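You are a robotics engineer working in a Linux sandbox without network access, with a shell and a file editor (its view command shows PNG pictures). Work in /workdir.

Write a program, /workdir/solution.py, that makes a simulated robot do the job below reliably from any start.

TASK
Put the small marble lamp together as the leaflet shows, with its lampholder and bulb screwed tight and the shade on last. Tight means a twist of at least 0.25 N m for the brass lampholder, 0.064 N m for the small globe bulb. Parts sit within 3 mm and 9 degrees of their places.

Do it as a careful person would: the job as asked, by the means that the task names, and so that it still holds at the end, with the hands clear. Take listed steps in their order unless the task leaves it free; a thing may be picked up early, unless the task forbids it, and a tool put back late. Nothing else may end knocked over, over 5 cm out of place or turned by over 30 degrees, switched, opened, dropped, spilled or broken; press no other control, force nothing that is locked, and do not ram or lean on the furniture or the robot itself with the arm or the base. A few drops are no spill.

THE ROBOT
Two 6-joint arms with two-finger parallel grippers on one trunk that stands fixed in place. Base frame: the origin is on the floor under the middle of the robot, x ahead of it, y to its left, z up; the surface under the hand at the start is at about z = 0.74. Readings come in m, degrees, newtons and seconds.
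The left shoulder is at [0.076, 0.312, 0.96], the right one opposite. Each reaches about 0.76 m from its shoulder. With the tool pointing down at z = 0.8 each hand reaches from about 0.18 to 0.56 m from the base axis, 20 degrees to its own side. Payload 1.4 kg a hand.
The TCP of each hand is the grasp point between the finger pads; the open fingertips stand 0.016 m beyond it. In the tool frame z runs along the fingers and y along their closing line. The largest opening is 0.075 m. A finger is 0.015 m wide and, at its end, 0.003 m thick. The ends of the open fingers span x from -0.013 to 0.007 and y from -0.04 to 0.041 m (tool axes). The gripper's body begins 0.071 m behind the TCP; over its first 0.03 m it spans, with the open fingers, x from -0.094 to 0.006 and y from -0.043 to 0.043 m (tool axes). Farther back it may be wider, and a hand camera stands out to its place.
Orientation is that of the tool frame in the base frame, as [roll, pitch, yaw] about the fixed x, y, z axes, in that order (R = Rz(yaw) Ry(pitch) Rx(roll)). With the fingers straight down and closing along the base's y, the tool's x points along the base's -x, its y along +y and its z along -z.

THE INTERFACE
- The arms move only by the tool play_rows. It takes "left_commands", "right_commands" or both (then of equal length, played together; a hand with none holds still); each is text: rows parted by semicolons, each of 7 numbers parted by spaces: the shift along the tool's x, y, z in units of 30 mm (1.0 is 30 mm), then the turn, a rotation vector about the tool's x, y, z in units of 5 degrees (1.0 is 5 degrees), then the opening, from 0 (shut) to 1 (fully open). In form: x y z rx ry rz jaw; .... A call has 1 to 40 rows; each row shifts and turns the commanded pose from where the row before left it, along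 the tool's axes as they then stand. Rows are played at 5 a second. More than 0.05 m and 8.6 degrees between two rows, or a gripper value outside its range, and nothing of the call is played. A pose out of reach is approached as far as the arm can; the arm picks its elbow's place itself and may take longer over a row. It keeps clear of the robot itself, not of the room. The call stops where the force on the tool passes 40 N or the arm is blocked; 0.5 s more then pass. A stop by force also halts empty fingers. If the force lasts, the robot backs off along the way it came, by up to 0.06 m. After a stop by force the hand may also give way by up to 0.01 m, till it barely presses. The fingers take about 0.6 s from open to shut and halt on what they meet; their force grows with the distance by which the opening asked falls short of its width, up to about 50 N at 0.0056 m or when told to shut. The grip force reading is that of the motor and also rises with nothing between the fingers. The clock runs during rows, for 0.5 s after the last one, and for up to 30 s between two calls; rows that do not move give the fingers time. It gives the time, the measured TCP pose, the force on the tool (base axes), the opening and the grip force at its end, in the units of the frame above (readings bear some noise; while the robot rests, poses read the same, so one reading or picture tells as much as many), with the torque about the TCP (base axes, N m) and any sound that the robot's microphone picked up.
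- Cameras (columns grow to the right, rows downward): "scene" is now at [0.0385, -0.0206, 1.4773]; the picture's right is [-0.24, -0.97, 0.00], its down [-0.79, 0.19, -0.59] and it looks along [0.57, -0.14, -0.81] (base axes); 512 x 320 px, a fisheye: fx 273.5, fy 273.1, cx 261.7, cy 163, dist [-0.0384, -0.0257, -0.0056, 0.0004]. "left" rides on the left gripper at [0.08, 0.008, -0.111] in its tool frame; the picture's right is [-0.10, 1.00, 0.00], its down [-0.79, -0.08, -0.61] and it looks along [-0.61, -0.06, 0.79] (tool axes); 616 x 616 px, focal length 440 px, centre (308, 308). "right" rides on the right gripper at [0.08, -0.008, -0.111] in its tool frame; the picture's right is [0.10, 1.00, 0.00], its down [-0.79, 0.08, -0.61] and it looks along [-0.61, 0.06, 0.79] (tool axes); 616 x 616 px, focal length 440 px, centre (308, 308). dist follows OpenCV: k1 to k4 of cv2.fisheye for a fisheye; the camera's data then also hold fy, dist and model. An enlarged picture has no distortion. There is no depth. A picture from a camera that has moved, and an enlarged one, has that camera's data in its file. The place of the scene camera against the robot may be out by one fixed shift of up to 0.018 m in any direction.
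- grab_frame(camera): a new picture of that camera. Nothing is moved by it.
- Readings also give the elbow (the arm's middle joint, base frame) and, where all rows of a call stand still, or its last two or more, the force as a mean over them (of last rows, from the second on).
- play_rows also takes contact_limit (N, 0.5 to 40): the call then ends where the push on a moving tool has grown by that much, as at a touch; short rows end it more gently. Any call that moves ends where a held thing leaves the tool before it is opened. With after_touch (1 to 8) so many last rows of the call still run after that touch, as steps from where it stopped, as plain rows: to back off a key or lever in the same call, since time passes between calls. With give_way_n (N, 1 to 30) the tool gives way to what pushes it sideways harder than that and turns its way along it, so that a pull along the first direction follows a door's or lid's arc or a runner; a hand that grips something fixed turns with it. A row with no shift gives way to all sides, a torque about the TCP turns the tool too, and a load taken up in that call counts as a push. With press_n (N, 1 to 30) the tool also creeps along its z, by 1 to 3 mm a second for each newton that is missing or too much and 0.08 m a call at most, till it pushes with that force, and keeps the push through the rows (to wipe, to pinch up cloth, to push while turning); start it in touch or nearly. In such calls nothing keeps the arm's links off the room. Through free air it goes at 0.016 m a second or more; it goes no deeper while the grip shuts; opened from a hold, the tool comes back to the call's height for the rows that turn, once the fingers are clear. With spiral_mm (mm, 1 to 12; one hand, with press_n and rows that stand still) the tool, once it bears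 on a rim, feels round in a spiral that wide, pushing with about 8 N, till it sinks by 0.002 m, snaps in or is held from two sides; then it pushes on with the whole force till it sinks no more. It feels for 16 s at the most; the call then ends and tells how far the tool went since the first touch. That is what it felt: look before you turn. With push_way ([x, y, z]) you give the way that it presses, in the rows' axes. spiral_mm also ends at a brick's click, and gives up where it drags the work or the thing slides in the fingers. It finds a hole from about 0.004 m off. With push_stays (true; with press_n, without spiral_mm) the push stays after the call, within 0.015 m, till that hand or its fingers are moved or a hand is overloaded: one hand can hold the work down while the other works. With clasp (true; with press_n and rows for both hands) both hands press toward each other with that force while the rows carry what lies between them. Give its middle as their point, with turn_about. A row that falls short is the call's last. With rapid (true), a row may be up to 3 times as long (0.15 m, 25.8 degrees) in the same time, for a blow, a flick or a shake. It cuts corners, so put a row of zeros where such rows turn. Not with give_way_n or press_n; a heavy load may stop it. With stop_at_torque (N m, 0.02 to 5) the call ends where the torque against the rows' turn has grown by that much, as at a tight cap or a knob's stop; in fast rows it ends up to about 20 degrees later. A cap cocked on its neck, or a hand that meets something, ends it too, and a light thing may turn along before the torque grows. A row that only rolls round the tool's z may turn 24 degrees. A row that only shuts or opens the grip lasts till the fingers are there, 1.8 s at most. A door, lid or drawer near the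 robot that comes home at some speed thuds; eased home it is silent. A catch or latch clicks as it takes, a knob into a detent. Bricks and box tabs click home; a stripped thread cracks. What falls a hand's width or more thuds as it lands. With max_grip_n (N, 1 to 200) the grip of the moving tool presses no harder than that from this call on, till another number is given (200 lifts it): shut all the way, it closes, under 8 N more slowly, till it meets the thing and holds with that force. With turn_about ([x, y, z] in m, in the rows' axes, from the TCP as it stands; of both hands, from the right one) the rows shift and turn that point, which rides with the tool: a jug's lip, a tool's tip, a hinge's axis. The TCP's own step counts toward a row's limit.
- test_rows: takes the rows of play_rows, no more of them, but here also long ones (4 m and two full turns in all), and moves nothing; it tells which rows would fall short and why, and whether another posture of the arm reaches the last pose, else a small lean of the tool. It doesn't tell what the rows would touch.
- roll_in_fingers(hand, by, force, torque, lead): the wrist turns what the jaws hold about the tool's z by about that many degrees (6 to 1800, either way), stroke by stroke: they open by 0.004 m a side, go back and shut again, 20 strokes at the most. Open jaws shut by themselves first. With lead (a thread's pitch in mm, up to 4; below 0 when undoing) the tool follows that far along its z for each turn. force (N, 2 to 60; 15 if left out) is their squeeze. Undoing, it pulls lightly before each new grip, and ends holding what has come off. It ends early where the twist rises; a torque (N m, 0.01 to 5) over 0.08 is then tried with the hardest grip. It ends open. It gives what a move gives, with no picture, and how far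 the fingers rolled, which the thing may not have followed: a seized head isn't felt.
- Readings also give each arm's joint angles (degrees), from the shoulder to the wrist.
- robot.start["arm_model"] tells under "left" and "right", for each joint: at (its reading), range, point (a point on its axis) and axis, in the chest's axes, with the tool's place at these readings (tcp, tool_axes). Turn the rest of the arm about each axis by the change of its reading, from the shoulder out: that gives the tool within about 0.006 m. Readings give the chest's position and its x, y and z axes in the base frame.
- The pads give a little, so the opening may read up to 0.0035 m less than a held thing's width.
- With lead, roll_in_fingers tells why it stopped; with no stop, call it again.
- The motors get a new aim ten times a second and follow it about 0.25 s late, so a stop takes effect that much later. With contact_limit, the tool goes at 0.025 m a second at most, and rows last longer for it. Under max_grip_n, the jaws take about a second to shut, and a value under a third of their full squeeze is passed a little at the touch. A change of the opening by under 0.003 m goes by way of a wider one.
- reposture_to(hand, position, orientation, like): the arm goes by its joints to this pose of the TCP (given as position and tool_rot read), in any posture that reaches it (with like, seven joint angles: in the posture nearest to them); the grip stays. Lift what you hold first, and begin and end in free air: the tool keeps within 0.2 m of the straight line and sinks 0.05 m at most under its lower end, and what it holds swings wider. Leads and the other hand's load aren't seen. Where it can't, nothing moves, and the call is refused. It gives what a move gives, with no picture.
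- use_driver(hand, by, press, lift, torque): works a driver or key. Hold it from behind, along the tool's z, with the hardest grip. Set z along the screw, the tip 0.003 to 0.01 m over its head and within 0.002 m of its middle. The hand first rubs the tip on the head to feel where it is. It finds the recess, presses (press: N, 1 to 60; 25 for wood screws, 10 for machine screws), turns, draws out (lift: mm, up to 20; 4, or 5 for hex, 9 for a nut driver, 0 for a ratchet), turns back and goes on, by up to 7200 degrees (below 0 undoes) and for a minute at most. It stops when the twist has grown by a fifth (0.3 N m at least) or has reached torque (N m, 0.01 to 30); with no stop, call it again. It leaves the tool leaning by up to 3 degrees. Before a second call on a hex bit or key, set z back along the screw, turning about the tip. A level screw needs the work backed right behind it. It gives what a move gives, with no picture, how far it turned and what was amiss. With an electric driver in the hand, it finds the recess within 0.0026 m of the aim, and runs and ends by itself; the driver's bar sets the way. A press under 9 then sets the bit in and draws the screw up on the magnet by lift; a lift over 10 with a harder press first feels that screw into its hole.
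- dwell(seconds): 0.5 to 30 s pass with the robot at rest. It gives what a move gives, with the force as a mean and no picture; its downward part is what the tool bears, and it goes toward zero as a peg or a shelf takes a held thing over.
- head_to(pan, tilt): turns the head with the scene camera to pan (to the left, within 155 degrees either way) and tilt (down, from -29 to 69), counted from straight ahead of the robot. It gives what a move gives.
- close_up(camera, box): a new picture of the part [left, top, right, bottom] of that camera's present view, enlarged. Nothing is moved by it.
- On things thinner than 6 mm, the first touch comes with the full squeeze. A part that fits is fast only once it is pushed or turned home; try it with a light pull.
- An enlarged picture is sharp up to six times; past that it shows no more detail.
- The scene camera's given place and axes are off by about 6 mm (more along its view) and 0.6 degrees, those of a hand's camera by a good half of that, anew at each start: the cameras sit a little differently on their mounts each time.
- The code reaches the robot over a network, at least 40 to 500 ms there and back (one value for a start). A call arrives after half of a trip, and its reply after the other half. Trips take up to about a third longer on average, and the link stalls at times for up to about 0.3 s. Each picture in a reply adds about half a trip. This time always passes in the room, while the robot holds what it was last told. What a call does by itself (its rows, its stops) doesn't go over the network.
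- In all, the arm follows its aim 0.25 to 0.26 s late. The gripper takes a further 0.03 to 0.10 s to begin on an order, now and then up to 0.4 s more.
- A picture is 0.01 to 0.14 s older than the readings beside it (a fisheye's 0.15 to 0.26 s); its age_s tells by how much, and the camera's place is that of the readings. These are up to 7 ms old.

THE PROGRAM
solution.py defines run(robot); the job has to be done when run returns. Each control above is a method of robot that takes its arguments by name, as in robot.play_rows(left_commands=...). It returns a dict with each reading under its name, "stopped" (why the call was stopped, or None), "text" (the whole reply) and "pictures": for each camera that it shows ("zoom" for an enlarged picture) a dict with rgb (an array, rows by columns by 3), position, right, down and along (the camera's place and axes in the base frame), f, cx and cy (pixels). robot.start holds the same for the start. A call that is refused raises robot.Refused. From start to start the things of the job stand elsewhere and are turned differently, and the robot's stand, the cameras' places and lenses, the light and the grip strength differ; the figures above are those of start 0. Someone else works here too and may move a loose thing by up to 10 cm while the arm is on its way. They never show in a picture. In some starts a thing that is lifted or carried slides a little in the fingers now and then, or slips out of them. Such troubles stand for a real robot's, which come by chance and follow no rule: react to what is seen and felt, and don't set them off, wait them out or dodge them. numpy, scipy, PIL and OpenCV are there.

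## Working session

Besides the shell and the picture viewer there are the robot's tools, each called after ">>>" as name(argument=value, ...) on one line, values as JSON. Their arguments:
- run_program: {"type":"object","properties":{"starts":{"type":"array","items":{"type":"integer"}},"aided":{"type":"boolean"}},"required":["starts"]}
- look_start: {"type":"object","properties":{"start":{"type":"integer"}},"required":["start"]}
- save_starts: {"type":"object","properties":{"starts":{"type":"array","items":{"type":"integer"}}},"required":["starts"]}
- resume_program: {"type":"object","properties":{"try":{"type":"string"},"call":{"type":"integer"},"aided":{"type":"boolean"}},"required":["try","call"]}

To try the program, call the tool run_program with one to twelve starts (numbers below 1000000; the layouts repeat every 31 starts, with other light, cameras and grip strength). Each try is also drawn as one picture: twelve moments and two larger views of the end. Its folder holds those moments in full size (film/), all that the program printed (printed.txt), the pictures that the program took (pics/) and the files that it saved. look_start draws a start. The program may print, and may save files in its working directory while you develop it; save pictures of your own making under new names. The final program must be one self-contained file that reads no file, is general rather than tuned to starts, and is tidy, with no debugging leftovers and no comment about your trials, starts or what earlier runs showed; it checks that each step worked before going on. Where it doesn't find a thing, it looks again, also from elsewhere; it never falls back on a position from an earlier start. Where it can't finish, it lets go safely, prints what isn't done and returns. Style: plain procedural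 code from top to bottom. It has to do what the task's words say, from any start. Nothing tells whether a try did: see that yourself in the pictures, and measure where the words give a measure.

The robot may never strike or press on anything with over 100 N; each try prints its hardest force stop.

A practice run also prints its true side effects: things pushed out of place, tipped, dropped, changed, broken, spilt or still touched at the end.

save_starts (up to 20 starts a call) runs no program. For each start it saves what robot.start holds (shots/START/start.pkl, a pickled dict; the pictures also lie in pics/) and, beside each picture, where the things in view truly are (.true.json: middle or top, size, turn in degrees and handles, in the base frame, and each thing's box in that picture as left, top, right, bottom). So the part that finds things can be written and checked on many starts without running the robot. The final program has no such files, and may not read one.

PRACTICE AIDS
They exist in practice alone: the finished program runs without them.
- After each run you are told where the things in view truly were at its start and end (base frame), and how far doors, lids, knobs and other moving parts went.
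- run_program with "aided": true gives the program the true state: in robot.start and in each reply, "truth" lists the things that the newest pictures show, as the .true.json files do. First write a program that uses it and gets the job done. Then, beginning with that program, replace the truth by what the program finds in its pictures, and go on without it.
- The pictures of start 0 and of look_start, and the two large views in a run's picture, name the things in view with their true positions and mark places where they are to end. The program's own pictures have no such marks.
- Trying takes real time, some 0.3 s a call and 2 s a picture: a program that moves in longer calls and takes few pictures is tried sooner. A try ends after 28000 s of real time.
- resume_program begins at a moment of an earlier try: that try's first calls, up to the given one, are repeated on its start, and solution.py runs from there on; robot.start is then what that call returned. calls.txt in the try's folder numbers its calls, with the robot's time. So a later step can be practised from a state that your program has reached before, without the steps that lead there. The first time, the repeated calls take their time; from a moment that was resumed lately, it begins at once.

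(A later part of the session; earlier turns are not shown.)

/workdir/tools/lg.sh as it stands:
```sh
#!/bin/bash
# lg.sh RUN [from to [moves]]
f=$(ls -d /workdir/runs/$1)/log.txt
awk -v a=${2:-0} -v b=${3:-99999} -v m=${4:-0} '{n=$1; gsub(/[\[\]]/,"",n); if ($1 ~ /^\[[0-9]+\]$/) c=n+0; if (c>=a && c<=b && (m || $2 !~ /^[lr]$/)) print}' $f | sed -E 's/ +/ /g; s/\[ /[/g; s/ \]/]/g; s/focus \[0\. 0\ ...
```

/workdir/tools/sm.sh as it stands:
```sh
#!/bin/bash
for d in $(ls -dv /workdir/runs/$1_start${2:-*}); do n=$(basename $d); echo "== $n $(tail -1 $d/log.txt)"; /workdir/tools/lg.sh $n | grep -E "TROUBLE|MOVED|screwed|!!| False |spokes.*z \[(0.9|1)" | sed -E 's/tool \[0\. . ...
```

```bash
cd /workdir; tools/sm.sh 042 "*" 140 | grep -vE "spokes.*z \[1"; for s in 108 126 134; do n=$(grep -m1 "TROUBLE.*left the tool" runs/042_start$s/log.txt | tr -d '[]' | cut -d' ' -f1); tools/lg.sh 042_start$s $((n-5)) $((n+1)) 1 | cut -c1-150; echo; done
```

```text
== 042_start94 [718] real 1780 cpu 37 routes 2
[517] screwed 106 median 0.08 last [0.07 0.1 0.19 0.17 0.15 0.08 0.39 0.47]
[666] screwed 75 median 0.05 last [0.07 0.09 0.05 0.14 0.09 0.14 0.39 0.34]
[718] spokes 0.6 -> 4.1 TRUE yaw 155.0 tilt 0 z [0.933 1.023] 
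== 042_start99 [719] real 1535 cpu 40 routes 3
[527] screwed 104 median 0.08 last [0.18 0.25 0.5 0.3 0.27 0.37 0.56 0.5]
[667] screwed 73 median 0.06 last [0.08 0.03 0.04 0.07 0.06 0.12 0.21 0.3]
[719] spokes 119.7 -> 120.7 TRUE yaw 29.0 tilt 0 z [0.933 1.023] 
== 042_start104 [798] real 1606 cpu 44 routes 3
[255] !! play_rows stopped in row 3 left hand: the held thing left the tool
[255] TROUBLE the left arm stopped: stopped in row 3 left hand: the held thing left the tool
[555] screwed 104 median 0.08 last [0.17 0.31 0.17 0.21 0.22 0.33 0.59 0.44]
[709] screwed 73 median 0.05 last [0.04 0.04 0.06 0.08 0.0 0.09 0.32 0.43]
[798] spokes -1.0 -> -1.5 TRUE yaw 148.0 tilt 0 z [0.933 1.023] 
== 042_start105 [737] real 1732 cpu 36 routes 3
[529] screwed 108 median 0.08 last [0.24 0.22 0.26 0.26 0.3 0.29 0.49 0.51]
[672] screwed 75 median 0.05 last [0.08 0.05 0.05 0.07 0.1 0.12 0.56 0.65]
[737] spokes 118.4 -> 121.4 TRUE yaw 151.0 tilt 0 z [0.933 1.023] 
== 042_start107 [737] real 2000 cpu 55 routes 5
[370] ** MOVED brass lampholder [0.311 0.039 0.759] 57.0 0
[545] screwed 104 median 0.07 last [0.04 0.09 0.2 0.21 0.2 0.31 0.46 0.42]
[685] screwed 73 median 0.05 last [0.01 0.05 0.04 0.0 0.03 0.09 0.37 0.39]
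[737] spokes 0.4 -> 1.4 TRUE yaw -89.0 tilt 0 z [0.933 1.023] 
== 042_start108 [742] real 1730 cpu 41 routes 5
[431] !! play_rows stopped in row 2 left hand: the held thing left the tool
[431] screwed 51 median 0.08 last [0.01 0.05 0.11 0.0 0.09 0.06 0.07 0.08]
[431] TROUBLE the left arm stopped: stopped in row 2 left hand: the held thing left the tool
[535] screwed 50 median 0.08 last [0.04 0.15 0.12 0.15 0.24 0.33 0.38 0.41]
[692] screwed 74 median 0.06 last [0.0 0.03 0.06 0.05 0.12 0.14 0.34 0.29]
[742] spokes 118.6 -> 122.6 TRUE yaw -89.0 tilt 0 z [0.933 1.023] 
== 042_start124 [788] real 1929 cpu 47 routes 3
[96] !! play_rows stopped in row 1 left hand: the held thing left the tool
[96] TROUBLE the left arm stopped: stopped in row 1 left hand: the held thing left the tool
[561] screwed 109 median 0.07 last [0.21 0.22 0.2 0.4 0.32 0.33 0.39 0.4]
[720] screwed 74 median 0.05 last [0.04 0.05 0.05 -0.02 0.15 0.11 0.5 0.32]
[788] spokes 119.6 -> 118.6 TRUE yaw 29.0 tilt 0 z [0.933 1.023] 
== 042_start126 [758] real 1685 cpu 43 routes 4
[420] !! play_rows stopped in row 2 right hand: the held thing left the tool
[420] screwed 42 median 0.08 last [0.07 0.09 0.09 0.09 0.09 0.05 0.08 0.1]
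[420] TROUBLE the right arm stopped: stopped in row 2 right hand: the held thing left the tool
[552] screwed 64 median 0.07 last [0.32 0.41 0.19 0.37 0.31 0.33 0.43 0.48]
[704] screwed 73 median 0.06 last [0.08 0.07 0.06 0.06 0.09 0.07 0.31 0.39]
[758] spokes 119.7 -> 122.2 TRUE yaw 32.0 tilt 0 z [0.933 1.023] 
== 042_start127 [736] real 1647 cpu 49 routes 3
[529] screwed 103 median 0.09 last [0.12 0.11 0.18 0.34 0.38 0.39 0.44 0.51]
[677] screwed 73 median 0.06 last [-0.04 0.07 0.04 0.11 0.05 0.13 0.2 0.34]
[736] spokes 119.0 -> 119.5 TRUE yaw 30.0 tilt 0 z [0.933 1.023] 
== 042_start128 [707] real 1737 cpu 42 routes 4
[204] ** MOVED green marble block [0.251 0.113 0.747] -30.0 0
[204] look right green False [green 0.02/120] 
[206] look right green False [green 0.01/122] 
[206] TROUBLE the green isnt where it should be [take check_look]
[513] screwed 102 median 0.07 last [0.1 0.15 0.34 0.24 0.43 0.23 0.44 0.47]
[656] screwed 74 median 0.05 last [0.01 0.02 0.07 0.1 0.08 0.13 0.27 0.33]
[707] spokes 119.2 -> 118.2 TRUE yaw 28.0 tilt 0 z [0.933 1.023] 
== 042_start134 [845] real 1829 cpu 57 routes 3
[62] ** MOVED tall marble taper [0.553 0.037 0.77] 0.0 0
[544] !! play_rows stopped in row 2 right hand: the held thing left the tool
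[544] screwed 90 median 0.07 last [0.07 0.07 -0.01 0.02 -0.02 0.07 0.1 0.09]
[544] TROUBLE the right arm stopped: stopped in row 2 right hand: the held thing left the tool
[601] screwed 19 median 0.17 last [0.17 0.19 0.25 0.39 0.46 0.27 0.52 0.5]
[745] screwed 75 median 0.05 last [0.03 0.02 0.09 0.14 0.06 0.1 0.39 0.45]
[751] ** MOVED small linen lampshade [0.641 -0.413 0.785] -166.0 0
[751] look right shade False [shade 0.15/170] 
[753] look right shade False [shade 0.17/170] 
[753] TROUBLE the shade isnt where it should be [take check_look]
[845] spokes 119.2 -> 120.2 TRUE yaw -89.0 tilt 0 z [0.933 1.023] 
== 042_start137 [738] real 1669 cpu 50 routes 3
[343] ** MOVED brass lampholder [0.286 -0.004 0.759] -115.0 0
[343] look right holder False [holder 0.03/253] 
[345] look right holder False [holder 0.04/253] 
[345] TROUBLE the holder isnt where it should be [take check_look]
[541] screwed 104 median 0.07 last [0.11 0.23 0.19 0.27 0.26 0.34 0.42 0.4]
[686] screwed 74 median 0.06 last [0.06 0.03 0.07 0.11 0.13 0.09 0.37 0.6]
[738] spokes 119.8 -> 119.8 TRUE yaw 29.0 tilt 0 z [0.933 1.023] 
[426] l t620 n1 true [353.9 -22.4 959.5] yaw -88.7 lag [0.6 0.1 1.1 -0.5 -0.1 0.8] F [-0.2 -0.5 0.] T [-0.12 -0.06 0.26] Tz 0.06 o 39.7 g 34.5 
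[427] l t622 n1 true [355.7 -22.8 959.3] yaw -104.4 lag [0.4 -0.2 0.9 -0.2 -0.2 0.] F [-0. -0. 0.2] T [-0.01 -0.02 0.04] Tz 0.07 o 39.7 g 34.2 
[428] l t623 n1 true [357.5 -23.5 959.] yaw -119.4 lag [0.3 -0.1 0.7 -0.2 -0.1 0.1] F [-0. -0.1 0.1] T [-0.01 -0.03 0.07] Tz 0.08 o 39.7 g 34.1 
[429] l t624 n2 true [356.4 -23.7 959.5] yaw -119.5 lag [-1.1 -0.3 0.5 -0.1 0.1 -0.1] F [-0.2 -0.1 0.1] T [-0.01 -0.02 0.03] Tz 0.01 o 60.4 g 0.2 
[430] l t628 n14 true [346.4 -25.8 958.3] yaw -29.5 lag [-0.1 0.6 -0.1 -0.1 -0.1 -0.] F [0.1 0.2 -0.] T [-0.05 -0.02 -0.04] Tz -0.05 o 60.4 g 0.0 
[431] !! play_rows stopped in row 2 left hand: the held thing left the tool; the commanded pose is now the measured one stopped in row 2 left hand: th
[431] l t629 n2 true [347.8 -25.3 960.2] yaw -29.5 lag [0. -0. 0. 0. 0. 0.] F [-0. 0. -0.] T [-0. 0. -0.] Tz -0.02 o 39.7 g 33.5 {max_grip_n: 35}
[431] screwed 51 median 0.08 last [0.01 0.05 0.11 0.0 0.09 0.06 0.07 0.08]
[431] TROUBLE the left arm stopped: stopped in row 2 left hand: the held thing left the tool; the commanded pose is now the measured one [assemble fit
[432] l t631 n2 true [347.7 -25.3 960.1] yaw -29.5 lag [-0.1 -0. -0.1 0. 0. 0.] F [-0. -0. -0.] T [0. -0.01 0.01] Tz 0.04 o 61.4 g 0.0 

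[415] r t539 n1 true [350.2 66.5 959.8] yaw 30.8 lag [2.1 0.3 0.8 0.2 -0.5 0.3] F [0.9 -0.1 -0.3] T [0.08 0.04 0.16] Tz 0.05 o 39.3 g 30.4 
[416] r t540 n1 true [349.5 67.7 959.6] yaw 15.7 lag [2.2 -0.1 0.6 0.1 -0.4 0.2] F [0.9 -0.1 -0.2] T [0.06 0.02 0.15] Tz 0.08 o 39.3 g 30.9 
[417] r t541 n1 true [349.2 69.2 959.9] yaw 0.5 lag [2.2 -0.4 0.9 0. -0.5 0.] F [0.8 -0.2 -0.1] T [0.04 0.01 0.13] Tz 0.1 o 39.3 g 31.3 
[418] r t542 n2 true [350. 69.4 961.1] yaw 0.5 lag [1. 0.4 1.5 0.1 -0.1 0.] F [0.2 -0.1 0.4] T [-0.01 0.07 0.02] Tz 0.01 o 60.6 g 0.1 
[419] r t546 n14 true [353.8 63.1 959.] yaw 90.5 lag [-0.5 0.1 -0. 0.3 -0.1 0.] F [-0.1 0.2 -0.2] T [0.09 -0.03 -0.04] Tz -0.02 o 60.6 g 0.1 
[420] !! play_rows stopped in row 2 right hand: the held thing left the tool; the commanded pose is now the measured one stopped in row 2 right hand: 
[420] r t547 n2 true [354.1 63.7 959.8] yaw 90.5 lag [0. -0. 0. 0. 0. 0.] F [-0. 0. -0.] T [-0. -0. 0.] Tz -0.03 o 39.5 g 27.8 {max_grip_n: 35}
[420] screwed 42 median 0.08 last [0.07 0.09 0.09 0.09 0.09 0.05 0.08 0.1]
[420] TROUBLE the right arm stopped: stopped in row 2 right hand: the held thing left the tool; the commanded pose is now the measured one [assemble f
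[421] r t548 n2 true [355. 63.7 960.3] yaw 90.5 lag [0.9 -0. 0.6 0.3 -0. 0.] F [0.4 -0.2 0.1] T [0.07 0.06 0.04] Tz -0.01 o 61.5 g 0.1 

[539] r t710 n1 true [401.4 -32.3 957.5] yaw 30.3 lag [3. 0.9 1. 0.4 -0.9 0.3] F [1.1 0.2 -0.7] T [0.08 -0.06 0.12] Tz 0.07 o 39.4 g 32.4 
[540] r t711 n1 true [401.2 -31.5 957.4] yaw 15.1 lag [3.5 0.2 0.8 0.1 -1. 0.1] F [1.2 0.1 -0.7] T [0.03 -0.1 0.12] Tz 0.1 o 39.4 g 32.4 
[541] r t712 n1 true [401.4 -30.9 957.2] yaw -0.0 lag [4.1 -0.9 0.7 -0. -0.9 -0.] F [1.4 -0.3 -0.7] T [0.05 -0.03 0.15] Tz 0.09 o 39.4 g 32.4 
[542] r t713 n2 true [401.6 -31.1 958.1] yaw 0.0 lag [0.3 -0.2 1. -0.2 -0.2 0.1] F [-0.2 -0. 0.4] T [-0.05 0. 0.] Tz 0.03 o 60.3 g 0.1 
[543] r t716 n14 true [403.3 -35.6 956.6] yaw 89.7 lag [-1. 0.8 0. -0.1 -0.1 -0.2] F [-0.5 0.9 -0.3] T [-0.05 -0.13 -0.21] Tz -0.01 o 60.3 g 0.0 
[544] !! play_rows stopped in row 2 right hand: the held thing left the tool; the commanded pose is now the measured one stopped in row 2 right hand: 
[544] r t718 n2 true [403.7 -33. 958.] yaw 90.3 lag [0. 0. 0. 0. 0. 0.] F [-0. 0. -0.] T [-0. 0. 0.] Tz 0.02 o 39.6 g 31.8 {max_grip_n: 35}
[544] screwed 90 median 0.07 last [0.07 0.07 -0.01 0.02 -0.02 0.07 0.1 0.09]
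[544] TROUBLE the right arm stopped: stopped in row 2 right hand: the held thing left the tool; the commanded pose is now the measured one [assemble f
[545] r t719 n2 true [404.5 -34. 958.4] yaw 90.1 lag [0.8 -1. 0.3 -0. 0.1 -0.2] F [0.3 -0.6 0.3] T [0.04 0.07 0.05] Tz 0.01 o 61.6 g 0.0 
```

```bash
cd /workdir; for s in 108:535 124:561 94:517 99:667; do n=${s#*:}; tools/lg.sh 042_start${s%:*} $((n-11)) $((n+1)) 1 | cut -c1-150; echo; done; grep -l -i crack runs/*/log.txt runs/*/printed.txt 2>/dev/null | head
```

```text
[524] l t768 n1 true [349.1 -25. 957.6] yaw -44.4 lag [-0.3 1. -1.8 0.4 -0. 0.4] F [-0.3 -0.4 -0.4] T [0.06 -0.12 0.15] Tz 0.1 o 41.4 g 34.4 
[525] l t769 n1 true [350. -24.5 957.5] yaw -59.1 lag [-0.5 0.6 -1.7 0.3 -0.1 0.8] F [-0.6 -0.8 -0.6] T [0.09 -0.2 0.26] Tz 0.04 o 41.4 g 33.9 
[526] l t770 n1 true [352.3 -23.2 957.4] yaw -74.1 lag [0.4 1.4 -1.8 0.3 -0.2 0.8] F [-0.3 -0.7 -0.7] T [0.02 -0.17 0.25] Tz 0.15 o 41.4 g 33.9 
[527] l t771 n1 true [353.3 -23.6 957.2] yaw -88.9 lag [-0.1 0.8 -1.9 0.2 -0.4 1.] F [-0.7 -1.3 -1.] T [-0.01 -0.25 0.42] Tz 0.12 o 41.4 g 34.1 
[528] l t772 n1 true [355.2 -23.6 957.1] yaw -103.8 lag [0.3 1. -2. 0.5 -0.5 1.1] F [-0.7 -1.4 -1.1] T [0.03 -0.27 0.48] Tz 0.15 o 41.4 g 33.3 
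[529] l t773 n1 true [356.8 -24.2 956.6] yaw -118.9 lag [0.5 1. -2.4 0.6 -0.4 1.] F [-0.5 -1.3 -1.3] T [0.02 -0.25 0.51] Tz 0.24 o 41.5 g 33.3 
[530] l t774 n2 true [355.1 -24.4 956.2] yaw -120.0 lag [-1.6 -0.3 -0.4 0.4 -0.3 -0.1] F [-0.7 -0.7 -0.4] T [0.1 -0.17 0.13] Tz 0.03 o 60.3 g 0.0 
[531] l t778 n14 true [347.2 -26.6 957.8] yaw -30.3 lag [-1.2 0.7 -1.3 0.2 -0.1 -0.4] F [-0. -0. -0.4] T [-0.05 -0.11 -0.07] Tz -0.01 o 60.3 g 0.0 
[532] l t780 n2 true [347.4 -26.8 957.9] yaw -30.2 lag [-1. 0.5 -1.1 0.1 -0.2 -0.3] F [-0.1 -0.1 -0.4] T [-0.04 -0.14 -0.03] Tz 0.02 o 41.7 g 30.9 {ma
[533] l t781 n1 true [348.5 -25.9 957.9] yaw -31.1 lag [-0.1 1. -1.3 0.1 0.2 1.8] F [-1.2 -0.8 -0.] T [0.15 -0.13 0.48] Tz 0.33 o 41.7 g 30.5 
[534] l t782 n1 true [348.9 -25.6 957.8] yaw -33.8 lag [0.1 1.1 -1.3 -0.1 0.1 2.1] F [-1.2 -1. -0.3] T [0.11 -0.2 0.54] Tz 0.38 o 41.7 g 30.7 
[535] l t783 n1 true [348.6 -25.8 957.9] yaw -36.2 lag [-0.4 0.7 -1.3 0. 0.3 2.7] F [-1.8 -1.4 -0.1] T [0.23 -0.25 0.73] Tz 0.41 o 41.7 g 30.4 
[535] screwed 50 median 0.08 last [0.04 0.15 0.12 0.15 0.24 0.33 0.38 0.41]
[536] l t784 n2 true [346.9 -27. 955.9] yaw -38.7 lag [-1.7 -1.3 -1.7 0.2 -0.2 0.2] F [-0.9 -1.3 -0.7] T [0.15 -0.25 0.23] Tz 0.0 o 63.8 g 0.0 

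[550] r t873 n1 true [452.6 -35.4 957.9] yaw 59.5 lag [2. 2.7 -1.4 0.2 -0.6 0.5] F [0.6 0.8 -1.] T [-0.03 -0.03 0.04] Tz 0.11 o 39.5 g 25.2 
[551] r t875 n1 true [452.4 -34.9 957.8] yaw 44.7 lag [2.6 2.6 -1.5 0.4 -0.9 0.7] F [1. 0.7 -1.3] T [0.05 -0.07 0.1] Tz 0.1 o 39.6 g 29.2 
[552] r t876 n1 true [452.2 -35.2 957.8] yaw 29.9 lag [3.1 1.4 -1.4 0. -0.8 0.9] F [1.3 0.3 -1.2] T [0.03 -0.05 0.19] Tz 0.26 o 39.6 g 29.4 
[553] r t877 n1 true [452.2 -35.3 958.] yaw 26.9 lag [3.2 1.1 -1.3 -0. -0.9 0.9] F [1.3 0.2 -1.2] T [0.01 -0.08 0.2] Tz 0.18 o 39.6 g 29.8 
[554] r t878 n1 true [452.2 -35.2 958.] yaw 24.1 lag [3.2 1.1 -1.3 -0. -1. 1.1] F [1.5 0.1 -1.3] T [0.06 -0.1 0.27] Tz 0.21 o 39.6 g 29.4 
[555] r t880 n1 true [452.1 -34.7 958.] yaw 21.0 lag [3.2 1.3 -1.2 -0. -1. 1.] F [1.4 0.2 -1.3] T [0.03 -0.11 0.24] Tz 0.22 o 39.6 g 28.9 
[556] r t881 n1 true [452.1 -34.7 958.] yaw 18.4 lag [3.2 1.2 -1.3 -0. -1.1 1.4] F [1.6 0. -1.4] T [0.07 -0.15 0.34] Tz 0.2 o 39.6 g 29.4 
[557] r t882 n1 true [452. -34.6 958.] yaw 15.9 lag [3.2 1.1 -1.4 -0.1 -1. 1.8] F [2. -0.3 -1.5] T [0.13 -0.12 0.48] Tz 0.4 o 39.6 g 29.6 
[558] r t883 n1 true [452. -34.8 957.9] yaw 12.7 lag [3.3 0.7 -1.4 -0.1 -1. 1.6] F [1.9 -0.3 -1.4] T [0.11 -0.11 0.44] Tz 0.32 o 39.6 g 29.1 
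[559] r t884 n1 true [451.9 -34.7 957.9] yaw 9.7 lag [3.2 0.7 -1.4 -0.2 -1.1 1.6] F [1.9 -0.2 -1.5] T [0.09 -0.17 0.46] Tz 0.33 o 39.6 g 29.3 
[560] r t886 n1 true [452.1 -35. 957.7] yaw 6.7 lag [3.4 0.1 -1.6 -0.3 -0.8 1.7] F [2. -0.5 -1.4] T [0.11 -0.1 0.5] Tz 0.39 o 39.6 g 29.1 
[561] r t887 n1 true [452.1 -35. 957.8] yaw 4.1 lag [3.4 -0. -1.5 -0.4 -0.6 2.1] F [2.2 -0.8 -1.4] T [0.15 -0.03 0.6] Tz 0.4 o 39.6 g 29.6 
[561] screwed 109 median 0.07 last [0.21 0.22 0.2 0.4 0.32 0.33 0.39 0.4]
[562] r t888 n2 true [452.3 -35.1 958.3] yaw 2.5 lag [0.3 0. 0.7 0. -0.6 0.5] F [0.3 -0.1 -0.1] T [0.03 -0.14 0.14] Tz 0.05 o 64.5 g 0.2 

[506] r t770 n1 true [402.6 14.3 960.2] yaw 61.0 lag [1.3 1.7 1.8 0.3 -0.3 0.9] F [0.6 -0.4 0.3] T [0.05 0.12 0.26] Tz 0.06 o 39.4 g 32.9 
[507] r t771 n1 true [401.6 15.2 960.3] yaw 45.8 lag [1.9 1.6 1.9 0.1 -0.4 0.8] F [0.6 -0.3 0.2] T [-0. 0.1 0.21] Tz 0.07 o 39.4 g 32.8 
[508] r t772 n1 true [400.2 16.4 959.7] yaw 30.6 lag [1.8 1.3 1.4 0.2 -0.7 0.5] F [0.7 0.1 -0.2] T [0.02 -0.04 0.15] Tz 0.1 o 39.4 g 33.0 
[509] r t773 n1 true [400.1 17.4 959.9] yaw 15.3 lag [2.6 0.7 1.5 -0. -0.5 0.3] F [0.8 -0.1 -0.] T [-0.01 0.03 0.13] Tz 0.19 o 39.4 g 32.9 
[510] r t774 n1 true [400. 17.6 959.9] yaw 12.5 lag [2.7 0.5 1.5 0. -0.5 0.5] F [1. -0.2 -0.1] T [0.04 0.03 0.2] Tz 0.17 o 39.4 g 32.9 
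[511] r t776 n1 true [400. 17.8 959.9] yaw 9.9 lag [2.7 0.3 1.6 0. -0.5 0.8] F [1.3 -0.5 -0.1] T [0.08 0.05 0.32] Tz 0.15 o 39.4 g 33.0 
[512] r t777 n1 true [399.8 18.2 960.4] yaw 1.1 lag [2.8 -0.4 2.1 0.1 -0.8 1.] F [1.6 -0.7 -0.2] T [0.15 -0.03 0.46] Tz 0.08 o 39.4 g 32.8 
[513] r t778 n2 true [399.3 16.8 959.4] yaw 0.0 lag [-0.5 -1.3 -1. -0.1 -0.1 0.] F [0.2 -0.1 -0.4] T [0.05 -0.11 0.07] Tz 0.0 o 60.4 g 0.1 
[514] r t782 n14 true [403.5 12.2 959.4] yaw 90.0 lag [-1.6 0.3 0.9 0.2 -0.2 -0.] F [-0.5 0.3 0.] T [0.05 -0.13 -0.12] Tz -0.02 o 60.4 g 0.0 
[515] r t784 n2 true [404.6 12.4 959.4] yaw 90.6 lag [-0.5 0.4 1. 0. -0.3 0.6] F [-0.1 -0.4 0.3] T [-0.04 -0.01 0.16] Tz 0.05 o 39.8 g 33.1 {max_grip_
[516] r t785 n1 true [402.6 13.3 959.7] yaw 77.4 lag [-0.6 1.1 1.2 0.3 -0.8 2.3] F [0.5 -1.2 0.4] T [0.06 0.08 0.58] Tz 0.39 o 39.8 g 33.5 
[517] r t786 n1 true [402.3 13.4 959.5] yaw 75.2 lag [-0.6 1.2 1.1 0.4 -0.9 3.1] F [1. -1.8 0.4] T [0.14 0.15 0.8] Tz 0.47 o 39.8 g 33.9 
[517] screwed 106 median 0.08 last [0.07 0.1 0.19 0.17 0.15 0.08 0.39 0.47]
[518] r t788 n2 true [400.9 13.1 958.8] yaw 72.6 lag [-1.3 -0.2 -0.5 0.3 0.3 0.6] F [0.2 -0.6 0.] T [0.11 0.08 0.16] Tz 0.03 o 63.6 g 0.1 

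[656] r t831 n14 true [402.3 -131.6 986.7] yaw 90.8 lag [-1.3 -0.5 0.4 -0.1 -0.4 0.1] F [-0.4 0.1 0.] T [-0.03 -0.12 -0.05] Tz 0.03 o 58.3 g 0.0 
[657] r t834 n2 true [403.7 -130.7 987.3] yaw 90.6 lag [0.1 0.4 1. 0.1 -0.3 -0.2] F [-0.1 0.3 0.2] T [-0.05 -0.06 -0.1] Tz 0.03 o 38.0 g 16.6 {max_gri
[658] r t835 n1 true [403.7 -130.2 987.] yaw 76.0 lag [0.4 0.7 0.9 0.3 -0.2 0.2] F [0. -0.1 0.2] T [0.03 0.01 0.05] Tz 0.03 o 38.0 g 16.4 
[659] r t836 n1 true [404.2 -131.3 987.5] yaw 61.1 lag [1.4 -0.7 1.5 0.2 -0.3 0.3] F [0.2 -1.1 0.7] T [0.11 0.09 0.18] Tz 0.04 o 38.0 g 15.8 
[660] r t837 n1 true [403.8 -130. 987.5] yaw 45.8 lag [1.2 0.3 1.6 0.2 -0.4 0.1] F [0.1 -0.3 0.4] T [0.05 0.02 0.05] Tz 0.07 o 38.0 g 16.1 
[661] r t838 n1 true [404. -130.5 986.8] yaw 30.8 lag [1.5 -0.6 1.1 0.2 -0.5 0.] F [0.4 -0.6 0.1] T [0.12 0.01 0.09] Tz 0.06 o 38.0 g 16.0 
[662] r t839 n1 true [404. -130.6 986.7] yaw 16.0 lag [1.6 -1.1 1.1 0.2 -0.5 0.2] F [0.6 -1. -0.1] T [0.18 0.01 0.18] Tz 0.12 o 38.3 g 15.5 
[663] r t840 n1 true [403.8 -130.6 986.9] yaw 1.1 lag [1.4 -1.6 1.4 0. -0.5 0.3] F [0.6 -1.1 0.1] T [0.17 0. 0.22] Tz 0.21 o 38.3 g 16.0 
[664] r t841 n2 true [403.9 -130.8 987.1] yaw 0.9 lag [0.3 -0.1 0.5 -0.1 -0.1 0.2] F [0.1 -0.2 0.1] T [0.02 -0. 0.06] Tz 0.02 o 58.2 g 0.0 
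[665] r t844 n14 true [401.7 -130.8 986.2] yaw 90.6 lag [-1.9 0.3 0.6 0.2 0. -0.2] F [-0.5 0.4 -0.1] T [0. -0.13 -0.17] Tz -0.04 o 58.2 g 0.1 
[666] r t847 n2 true [404.1 -130.1 986.7] yaw 91.0 lag [0.5 1. 1.2 0.2 -0.5 0.2] F [-0.1 0.3 0.1] T [-0.04 -0.06 -0.01] Tz 0.01 o 38.3 g 16.0 {max_gri
[667] r t848 n1 true [404.3 -130.1 986.9] yaw 89.1 lag [0.8 0.9 1.5 0.5 -0.8 1.4] F [0.1 -1.2 0.7] T [0.12 0.08 0.46] Tz 0.3 o 37.8 g 16.3 
[667] screwed 73 median 0.06 last [0.08 0.03 0.04 0.07 0.06 0.12 0.21 0.3]
[668] r t848 n2 true [403.3 -130. 986.9] yaw 87.8 lag [-1. 0.2 0.2 0.2 0. 0.1] F [-0.1 -0.1 0.] T [0.07 -0.03 -0.02] Tz 0.02 o 62.1 g 0.1 
```

```bash
cd /workdir && ls && wc -l src/*.py && cat tools/build.sh
```

```text
pics
runs
shots
solution.py
src
src_031
src_037
src_039
src_040
src_041
src_042
start0
tools
v
    84 src/10_base.py
    49 src/15_parts.py
    78 src/20_shapes.py
   203 src/30_vision.py
   170 src/35_find.py
   162 src/40_arm.py
   263 src/50_motion.py
   347 src/60_look.py
   133 src/70_plan.py
   296 src/80_job.py
   126 src/90_debug.py
    53 src/x0.py
   169 src/x1.py
    32 src/x2.py
    30 src/x3.py
    24 src/x4.py
    30 src/x5.py
    22 src/x6.py
    11 src/x7.py
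    14 src/x8.py
    36 src/x9.py
  2332 total
#!/bin/bash
# build.sh [final | state.pkl] [extra.py]
cd /workdir
cat src/[1-8]*.py > solution.py
[ "$1" = final ] && exit
cat src/90_debug.py >> solution.py
for a in "$@"; do case $a in
*.pkl) python3 -c "import base64,zlib,sys;print('STATE=',repr(base64.b64encode(zlib.compress(open('$a','rb').read())).decode()))" >> solution.py; echo "STATE_NAME='$a'" >> solution.py;;
*.py) cat $a >> solution.py;;
esac; done
python3 -c "exec(open('solution.py').read().replace('open(\"log.txt\", \"w\")','None'))"
```

```bash
cd /workdir && cat src/10_base.py src/15_parts.py src/20_shapes.py
```

```text
"""Put the small marble lamp together with two soft arms, guided by model fits in the cameras' pictures.

Poses are 4 x 4 matrices in metres. A twist is [shift, rotation vector] about a given point.
The origin of a part is the middle of its underside.
"""
from itertools import product

import cv2
import numpy as np
from scipy.spatial import ConvexHull
from scipy.spatial.transform import Rotation

MM = 0.001
DEG = np.pi / 180
TABLE = 0.74
UP = np.array([0.0, 0.0, 1.0])
HANDS = ("left", "right")
SIDE = {"left": 1, "right": -1}
OTHER = {"left": "right", "right": "left"}


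# ---------------------------------------------------------------- poses

def rot(vector):
    return cv2.Rodrigues(np.asarray(vector, float))[0]


def rotvec(R):
    return Rotation.from_matrix(R).as_rotvec()


def pose(p=(0, 0, 0), R=np.eye(3)):
    T = np.eye(4)
    T[:3, :3], T[:3, 3] = R, p
    return T


def upright(p, yaw=0.0):
    return pose(p, rot(UP * yaw))


def inv(T):
    return pose(-T[:3, :3].T @ T[:3, 3], T[:3, :3].T)


def apply(T, points):
    return np.asarray(points, float) @ T[:3, :3].T + T[:3, 3]


def raised(T, height):
    return pose(UP * height) @ T


def twisted(T, twist, about):
    R = rot(twist[3:])
    return pose(about + twist[:3] - R @ about, R) @ T


def twist_between(A, B, about):
    """The twist that takes pose A to pose B."""
    D = B @ inv(A)
    return np.r_[apply(D, about) - about, rotvec(D[:3, :3])]


def yaw_of(T):
    return np.arctan2(-T[0, 1], T[1, 1])


def lean_of(T):
    return np.arccos(np.clip(T[2, 2], -1, 1))


def wrap(angle, period=2 * np.pi):
    return (angle + period / 2) % period - period / 2


def unit(v):
    return v / (np.linalg.norm(v, axis=-1, keepdims=True) + 1e-12)


def tool_axes(yaw, slant):
    """Fingers closing level, pointing toward the heading yaw, slanted away from straight down."""
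    return rot(UP * yaw) @ np.diag([-1.0, 1.0, -1.0]) @ rot([0, -slant, 0])


# ---------------------------------------------------------------- the lamp

ORDER = ["taper", "band", "green", "band", "green", "band", "flared", "holder", "bulb", "shade"]
EXTRAS = ["leaflet", "foot", "tray", "ring"]

# Heights over the table: of the tray's ridges, the foot's plate and the rod's top; of each part's underside
# where it ends up, and where it first meets the lamp.
RIDGE, PLATE, ROD_TOP = 0.015, 0.024, 0.191
SEAT = np.array([24, 84, 89, 103, 108, 122, 127, 177, 199, 193]) * MM
ENTRY = [ROD_TOP] * 8 + [0.215, 0.263]

# The turn that leaves a part the same (degrees); its weight and the force to grip it with (newtons); how far it
# tends to slide ahead between the fingers (millimetres) and to roll, pitch and swivel there (degrees).
PARTS = {kind: dict(zip(("alike", "weight", "force", "slide", "wobble"), row)) for kind, row in {
    "taper": (90, 2.8, 50, 3.0, (1, 3, 1)),
    "band": (90, 0.5, 30, 3.0, (0.8, 0.8, 0.8)),
    "green": (90, 0.4, 30, 3.0, (1, 2, 1)),
    "flared": (90, 2.2, 50, 3.0, (1, 3, 1)),
    "holder": (15, 1.5, 35, 3.0, (1, 3, 1)),
    "bulb": (15, 0.2, 20, 3.0, (4, 1.5, 4)),
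    "shade": (120, 0.6, 25, 0.7, (2, 3, 6)),
}.items()}

# How to hold a part that rests at a certain tilt (millimetres, degrees). The hand stops to look at the hover
# height, then lays a point of the tool (pad) on a point of the part (spot), at one of the slants against the part.
TIP, PAD = (6, 0, 16), (-2, 0, 7)
HOLDS = [dict(zip(("kind", "tilt", "width", "hover", "pad", "spot", "slants"), row)) for row in [
    ("taper", 0, 40, 45, TIP, (0, 0, 46), (-40, 75)),
    ("taper", 97.6, 45, 65, PAD, (0, 0, 35), (-150, 150)),
    ("band", 0, 38, 40, TIP, (-2, 0, 0.5), (0, 75)),
    ("green", 0, 36, 40, (0, 0, 12), (2, 0, 10), (-40, 75)),
    ("green", 90, 36, 50, (0, 0, 11), (0, 0, 7), (-150, 150)),
    ("flared", 0, 50, 45, PAD, (2, 0, 48), (-40, 75)),
    ("flared", 82, 47, 65, PAD, (0, 0, 32), (-150, 150)),
    ("flared", 180, 45, 65, PAD, (0, 0, 24), (80, 280)),
    ("holder", 0, 42, 42, (-1, 0, 11), (1.5, 0, 33.5), (-40, 75)),
    ("holder", 56.7, 42, 60, (-1, 0, 11), (0, 0, 33.5), (-40, 75)),
    ("holder", 112, 56, 65, PAD, (0, 0, 20.5), (80, 280)),
    ("holder", 180, 56, 60, PAD, (0, 0, 20.5), (80, 280)),
    ("bulb", 0, 40, 52, (-1, 0, 5), (0, 0, 44), (-40, 75)),
    ("bulb", 71.4, 40, 52, (-1, 0, 5), (0, 0, 44), (-130, 130)),
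    ("shade", 0, 3, 52, (-10, 0, -10), (0, 74, 98), (0, 75)),
]]

# Length and pitch of the threads, and the twist (N m, beyond that of running free) at which they are left.
THREADS = {"holder": {"length": 5.5 * MM, "pitch": 1.25 * MM, "tight": 0.31},
           "bulb": {"length": 8.7 * MM, "pitch": 2.8 * MM, "tight": 0.14}}



# ---------------------------------------------------------------- shapes (given in millimetres)

def solid(points_mm, seen=True, hides=True):
    """A convex piece: its face planes, and its edges with the normals of the two faces at each."""
    points = np.asarray(points_mm, float) * MM
    hull = ConvexHull(points)
    normals = hull.equations[:, :3]
    edges = [[*points[np.delete(hull.simplices[i], k)], normals[i], normals[j]]
             for i, around in enumerate(hull.neighbors) for k, j in enumerate(around)
             if seen and i < j and normals[i] @ normals[j] < 0.99999]
    middle = (points.min(0) + points.max(0)) / 2
    return {"points": points, "planes": np.unique(hull.equations.round(7), axis=0), "hides": hides,
            "edges": np.array(edges).reshape(-1, 4, 3), "middle": middle,
            "radius": np.linalg.norm(points - middle, axis=1).max()}


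def square(*levels, **kind):
    """A piece of square section from (width, height) levels."""
    return solid([(a * w / 2, b * w / 2, z) for w, z in levels for a in (-1, 1) for b in (-1, 1)], **kind)


def turned(*levels, **kind):
    """A round piece from (diameter, height) levels."""
    angles = np.arange(32) * np.pi / 16
    return solid([(d / 2 * np.cos(a), d / 2 * np.sin(a), z) for d, z in levels for a in angles], **kind)


def box(xs, ys, zs, **kind):
    return solid([(x, y, z) for x in xs for y in ys for z in zs], **kind)


def mark(section, width, z):
    """The outline of a hole or ring on a level face."""
    return section((width, z), (width - 0.1, z + 0.01), hides=False)


def wire(*points_mm):
    """A line that shows from every side."""
    points = np.asarray(points_mm, float) * MM
    return {"points": points, "hides": False, "edges": np.array([[a, b, UP, -UP] for a, b in zip(points, points[1:])])}


def lifted(shape, height):
    return [solid((piece["points"] + UP * height) / MM, len(piece["edges"]) > 0, piece["hides"]) for piece in shape]


def block(below, above, height):
    return [square((below, 0), (above, height)), mark(square, 13.3, height), mark(square, 13.3, -0.01)]


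def shade_shape():
    wall = [solid([(r * np.cos(a), r * np.sin(a), z) for a in (k * np.pi / 8 - 0.02, (k + 1) * np.pi / 8 + 0.02)
                   for r in (72, 74.5) for z in (0, 89)], seen=False) for k in range(16)]
    return wall + [turned((150, 0), (150, 90), hides=False), mark(turned, 58, 9), mark(turned, 47, 9)]


SHAPES = {
    "foot": [square((130, 0), (130, 24)), square((12, 24), (12, 172), (9, 176)), turned((7.8, 176), (7.8, 190))],
    "taper": block(52, 36, 60),
    "band": block(38, 38, 5),
    "green": block(36, 36, 14),
    "flared": block(36, 50, 50),
    "holder": [turned((31, 0), (31, 19)), turned((56, 19), (56, 22)), turned((43, 22), (43, 38)),
               mark(turned, 15.3, 38)],
    "bulb": [turned((8.5, 0.3), (13.9, 3.8), (13.9, 16)), turned((16.8, 15.6), (30.8, 32)),
             turned(*[(40 * np.cos(a * DEG), 44 + 20 * np.sin(a * DEG)) for a in range(-47, 86, 12)])],
    "shade": shade_shape(),
    "ring": [turned((52, 0), (52, 15)), mark(turned, 15, 15)],
    "tray": [box((-35, 35), (-105, 105), (0, 5))] + [box((-25, 25), (y - 11, y + 11), (5, 15)) for y in (-70, 0, 70)],
    "leaflet": [solid([(x, y, z) for y in (-210, 210) for x, z in ((-96, 2), (40, 265), (96, 0))])],
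}

# Points on the foot's brass dot and on the shade's spokes, and on either side of them.
DOT = np.array([[(x, side, 24.5) for x in np.linspace(-48, -42, 30)] for side in (0, -13, 13)])
SPOKES = np.array([[rot(UP * turn * DEG) @ (x, side, 8) for turn in (0, 120, 240) for x in np.r_[33:70:2, 70:74.5:0.4]]
                   for side in (0, -4, 4)])
```

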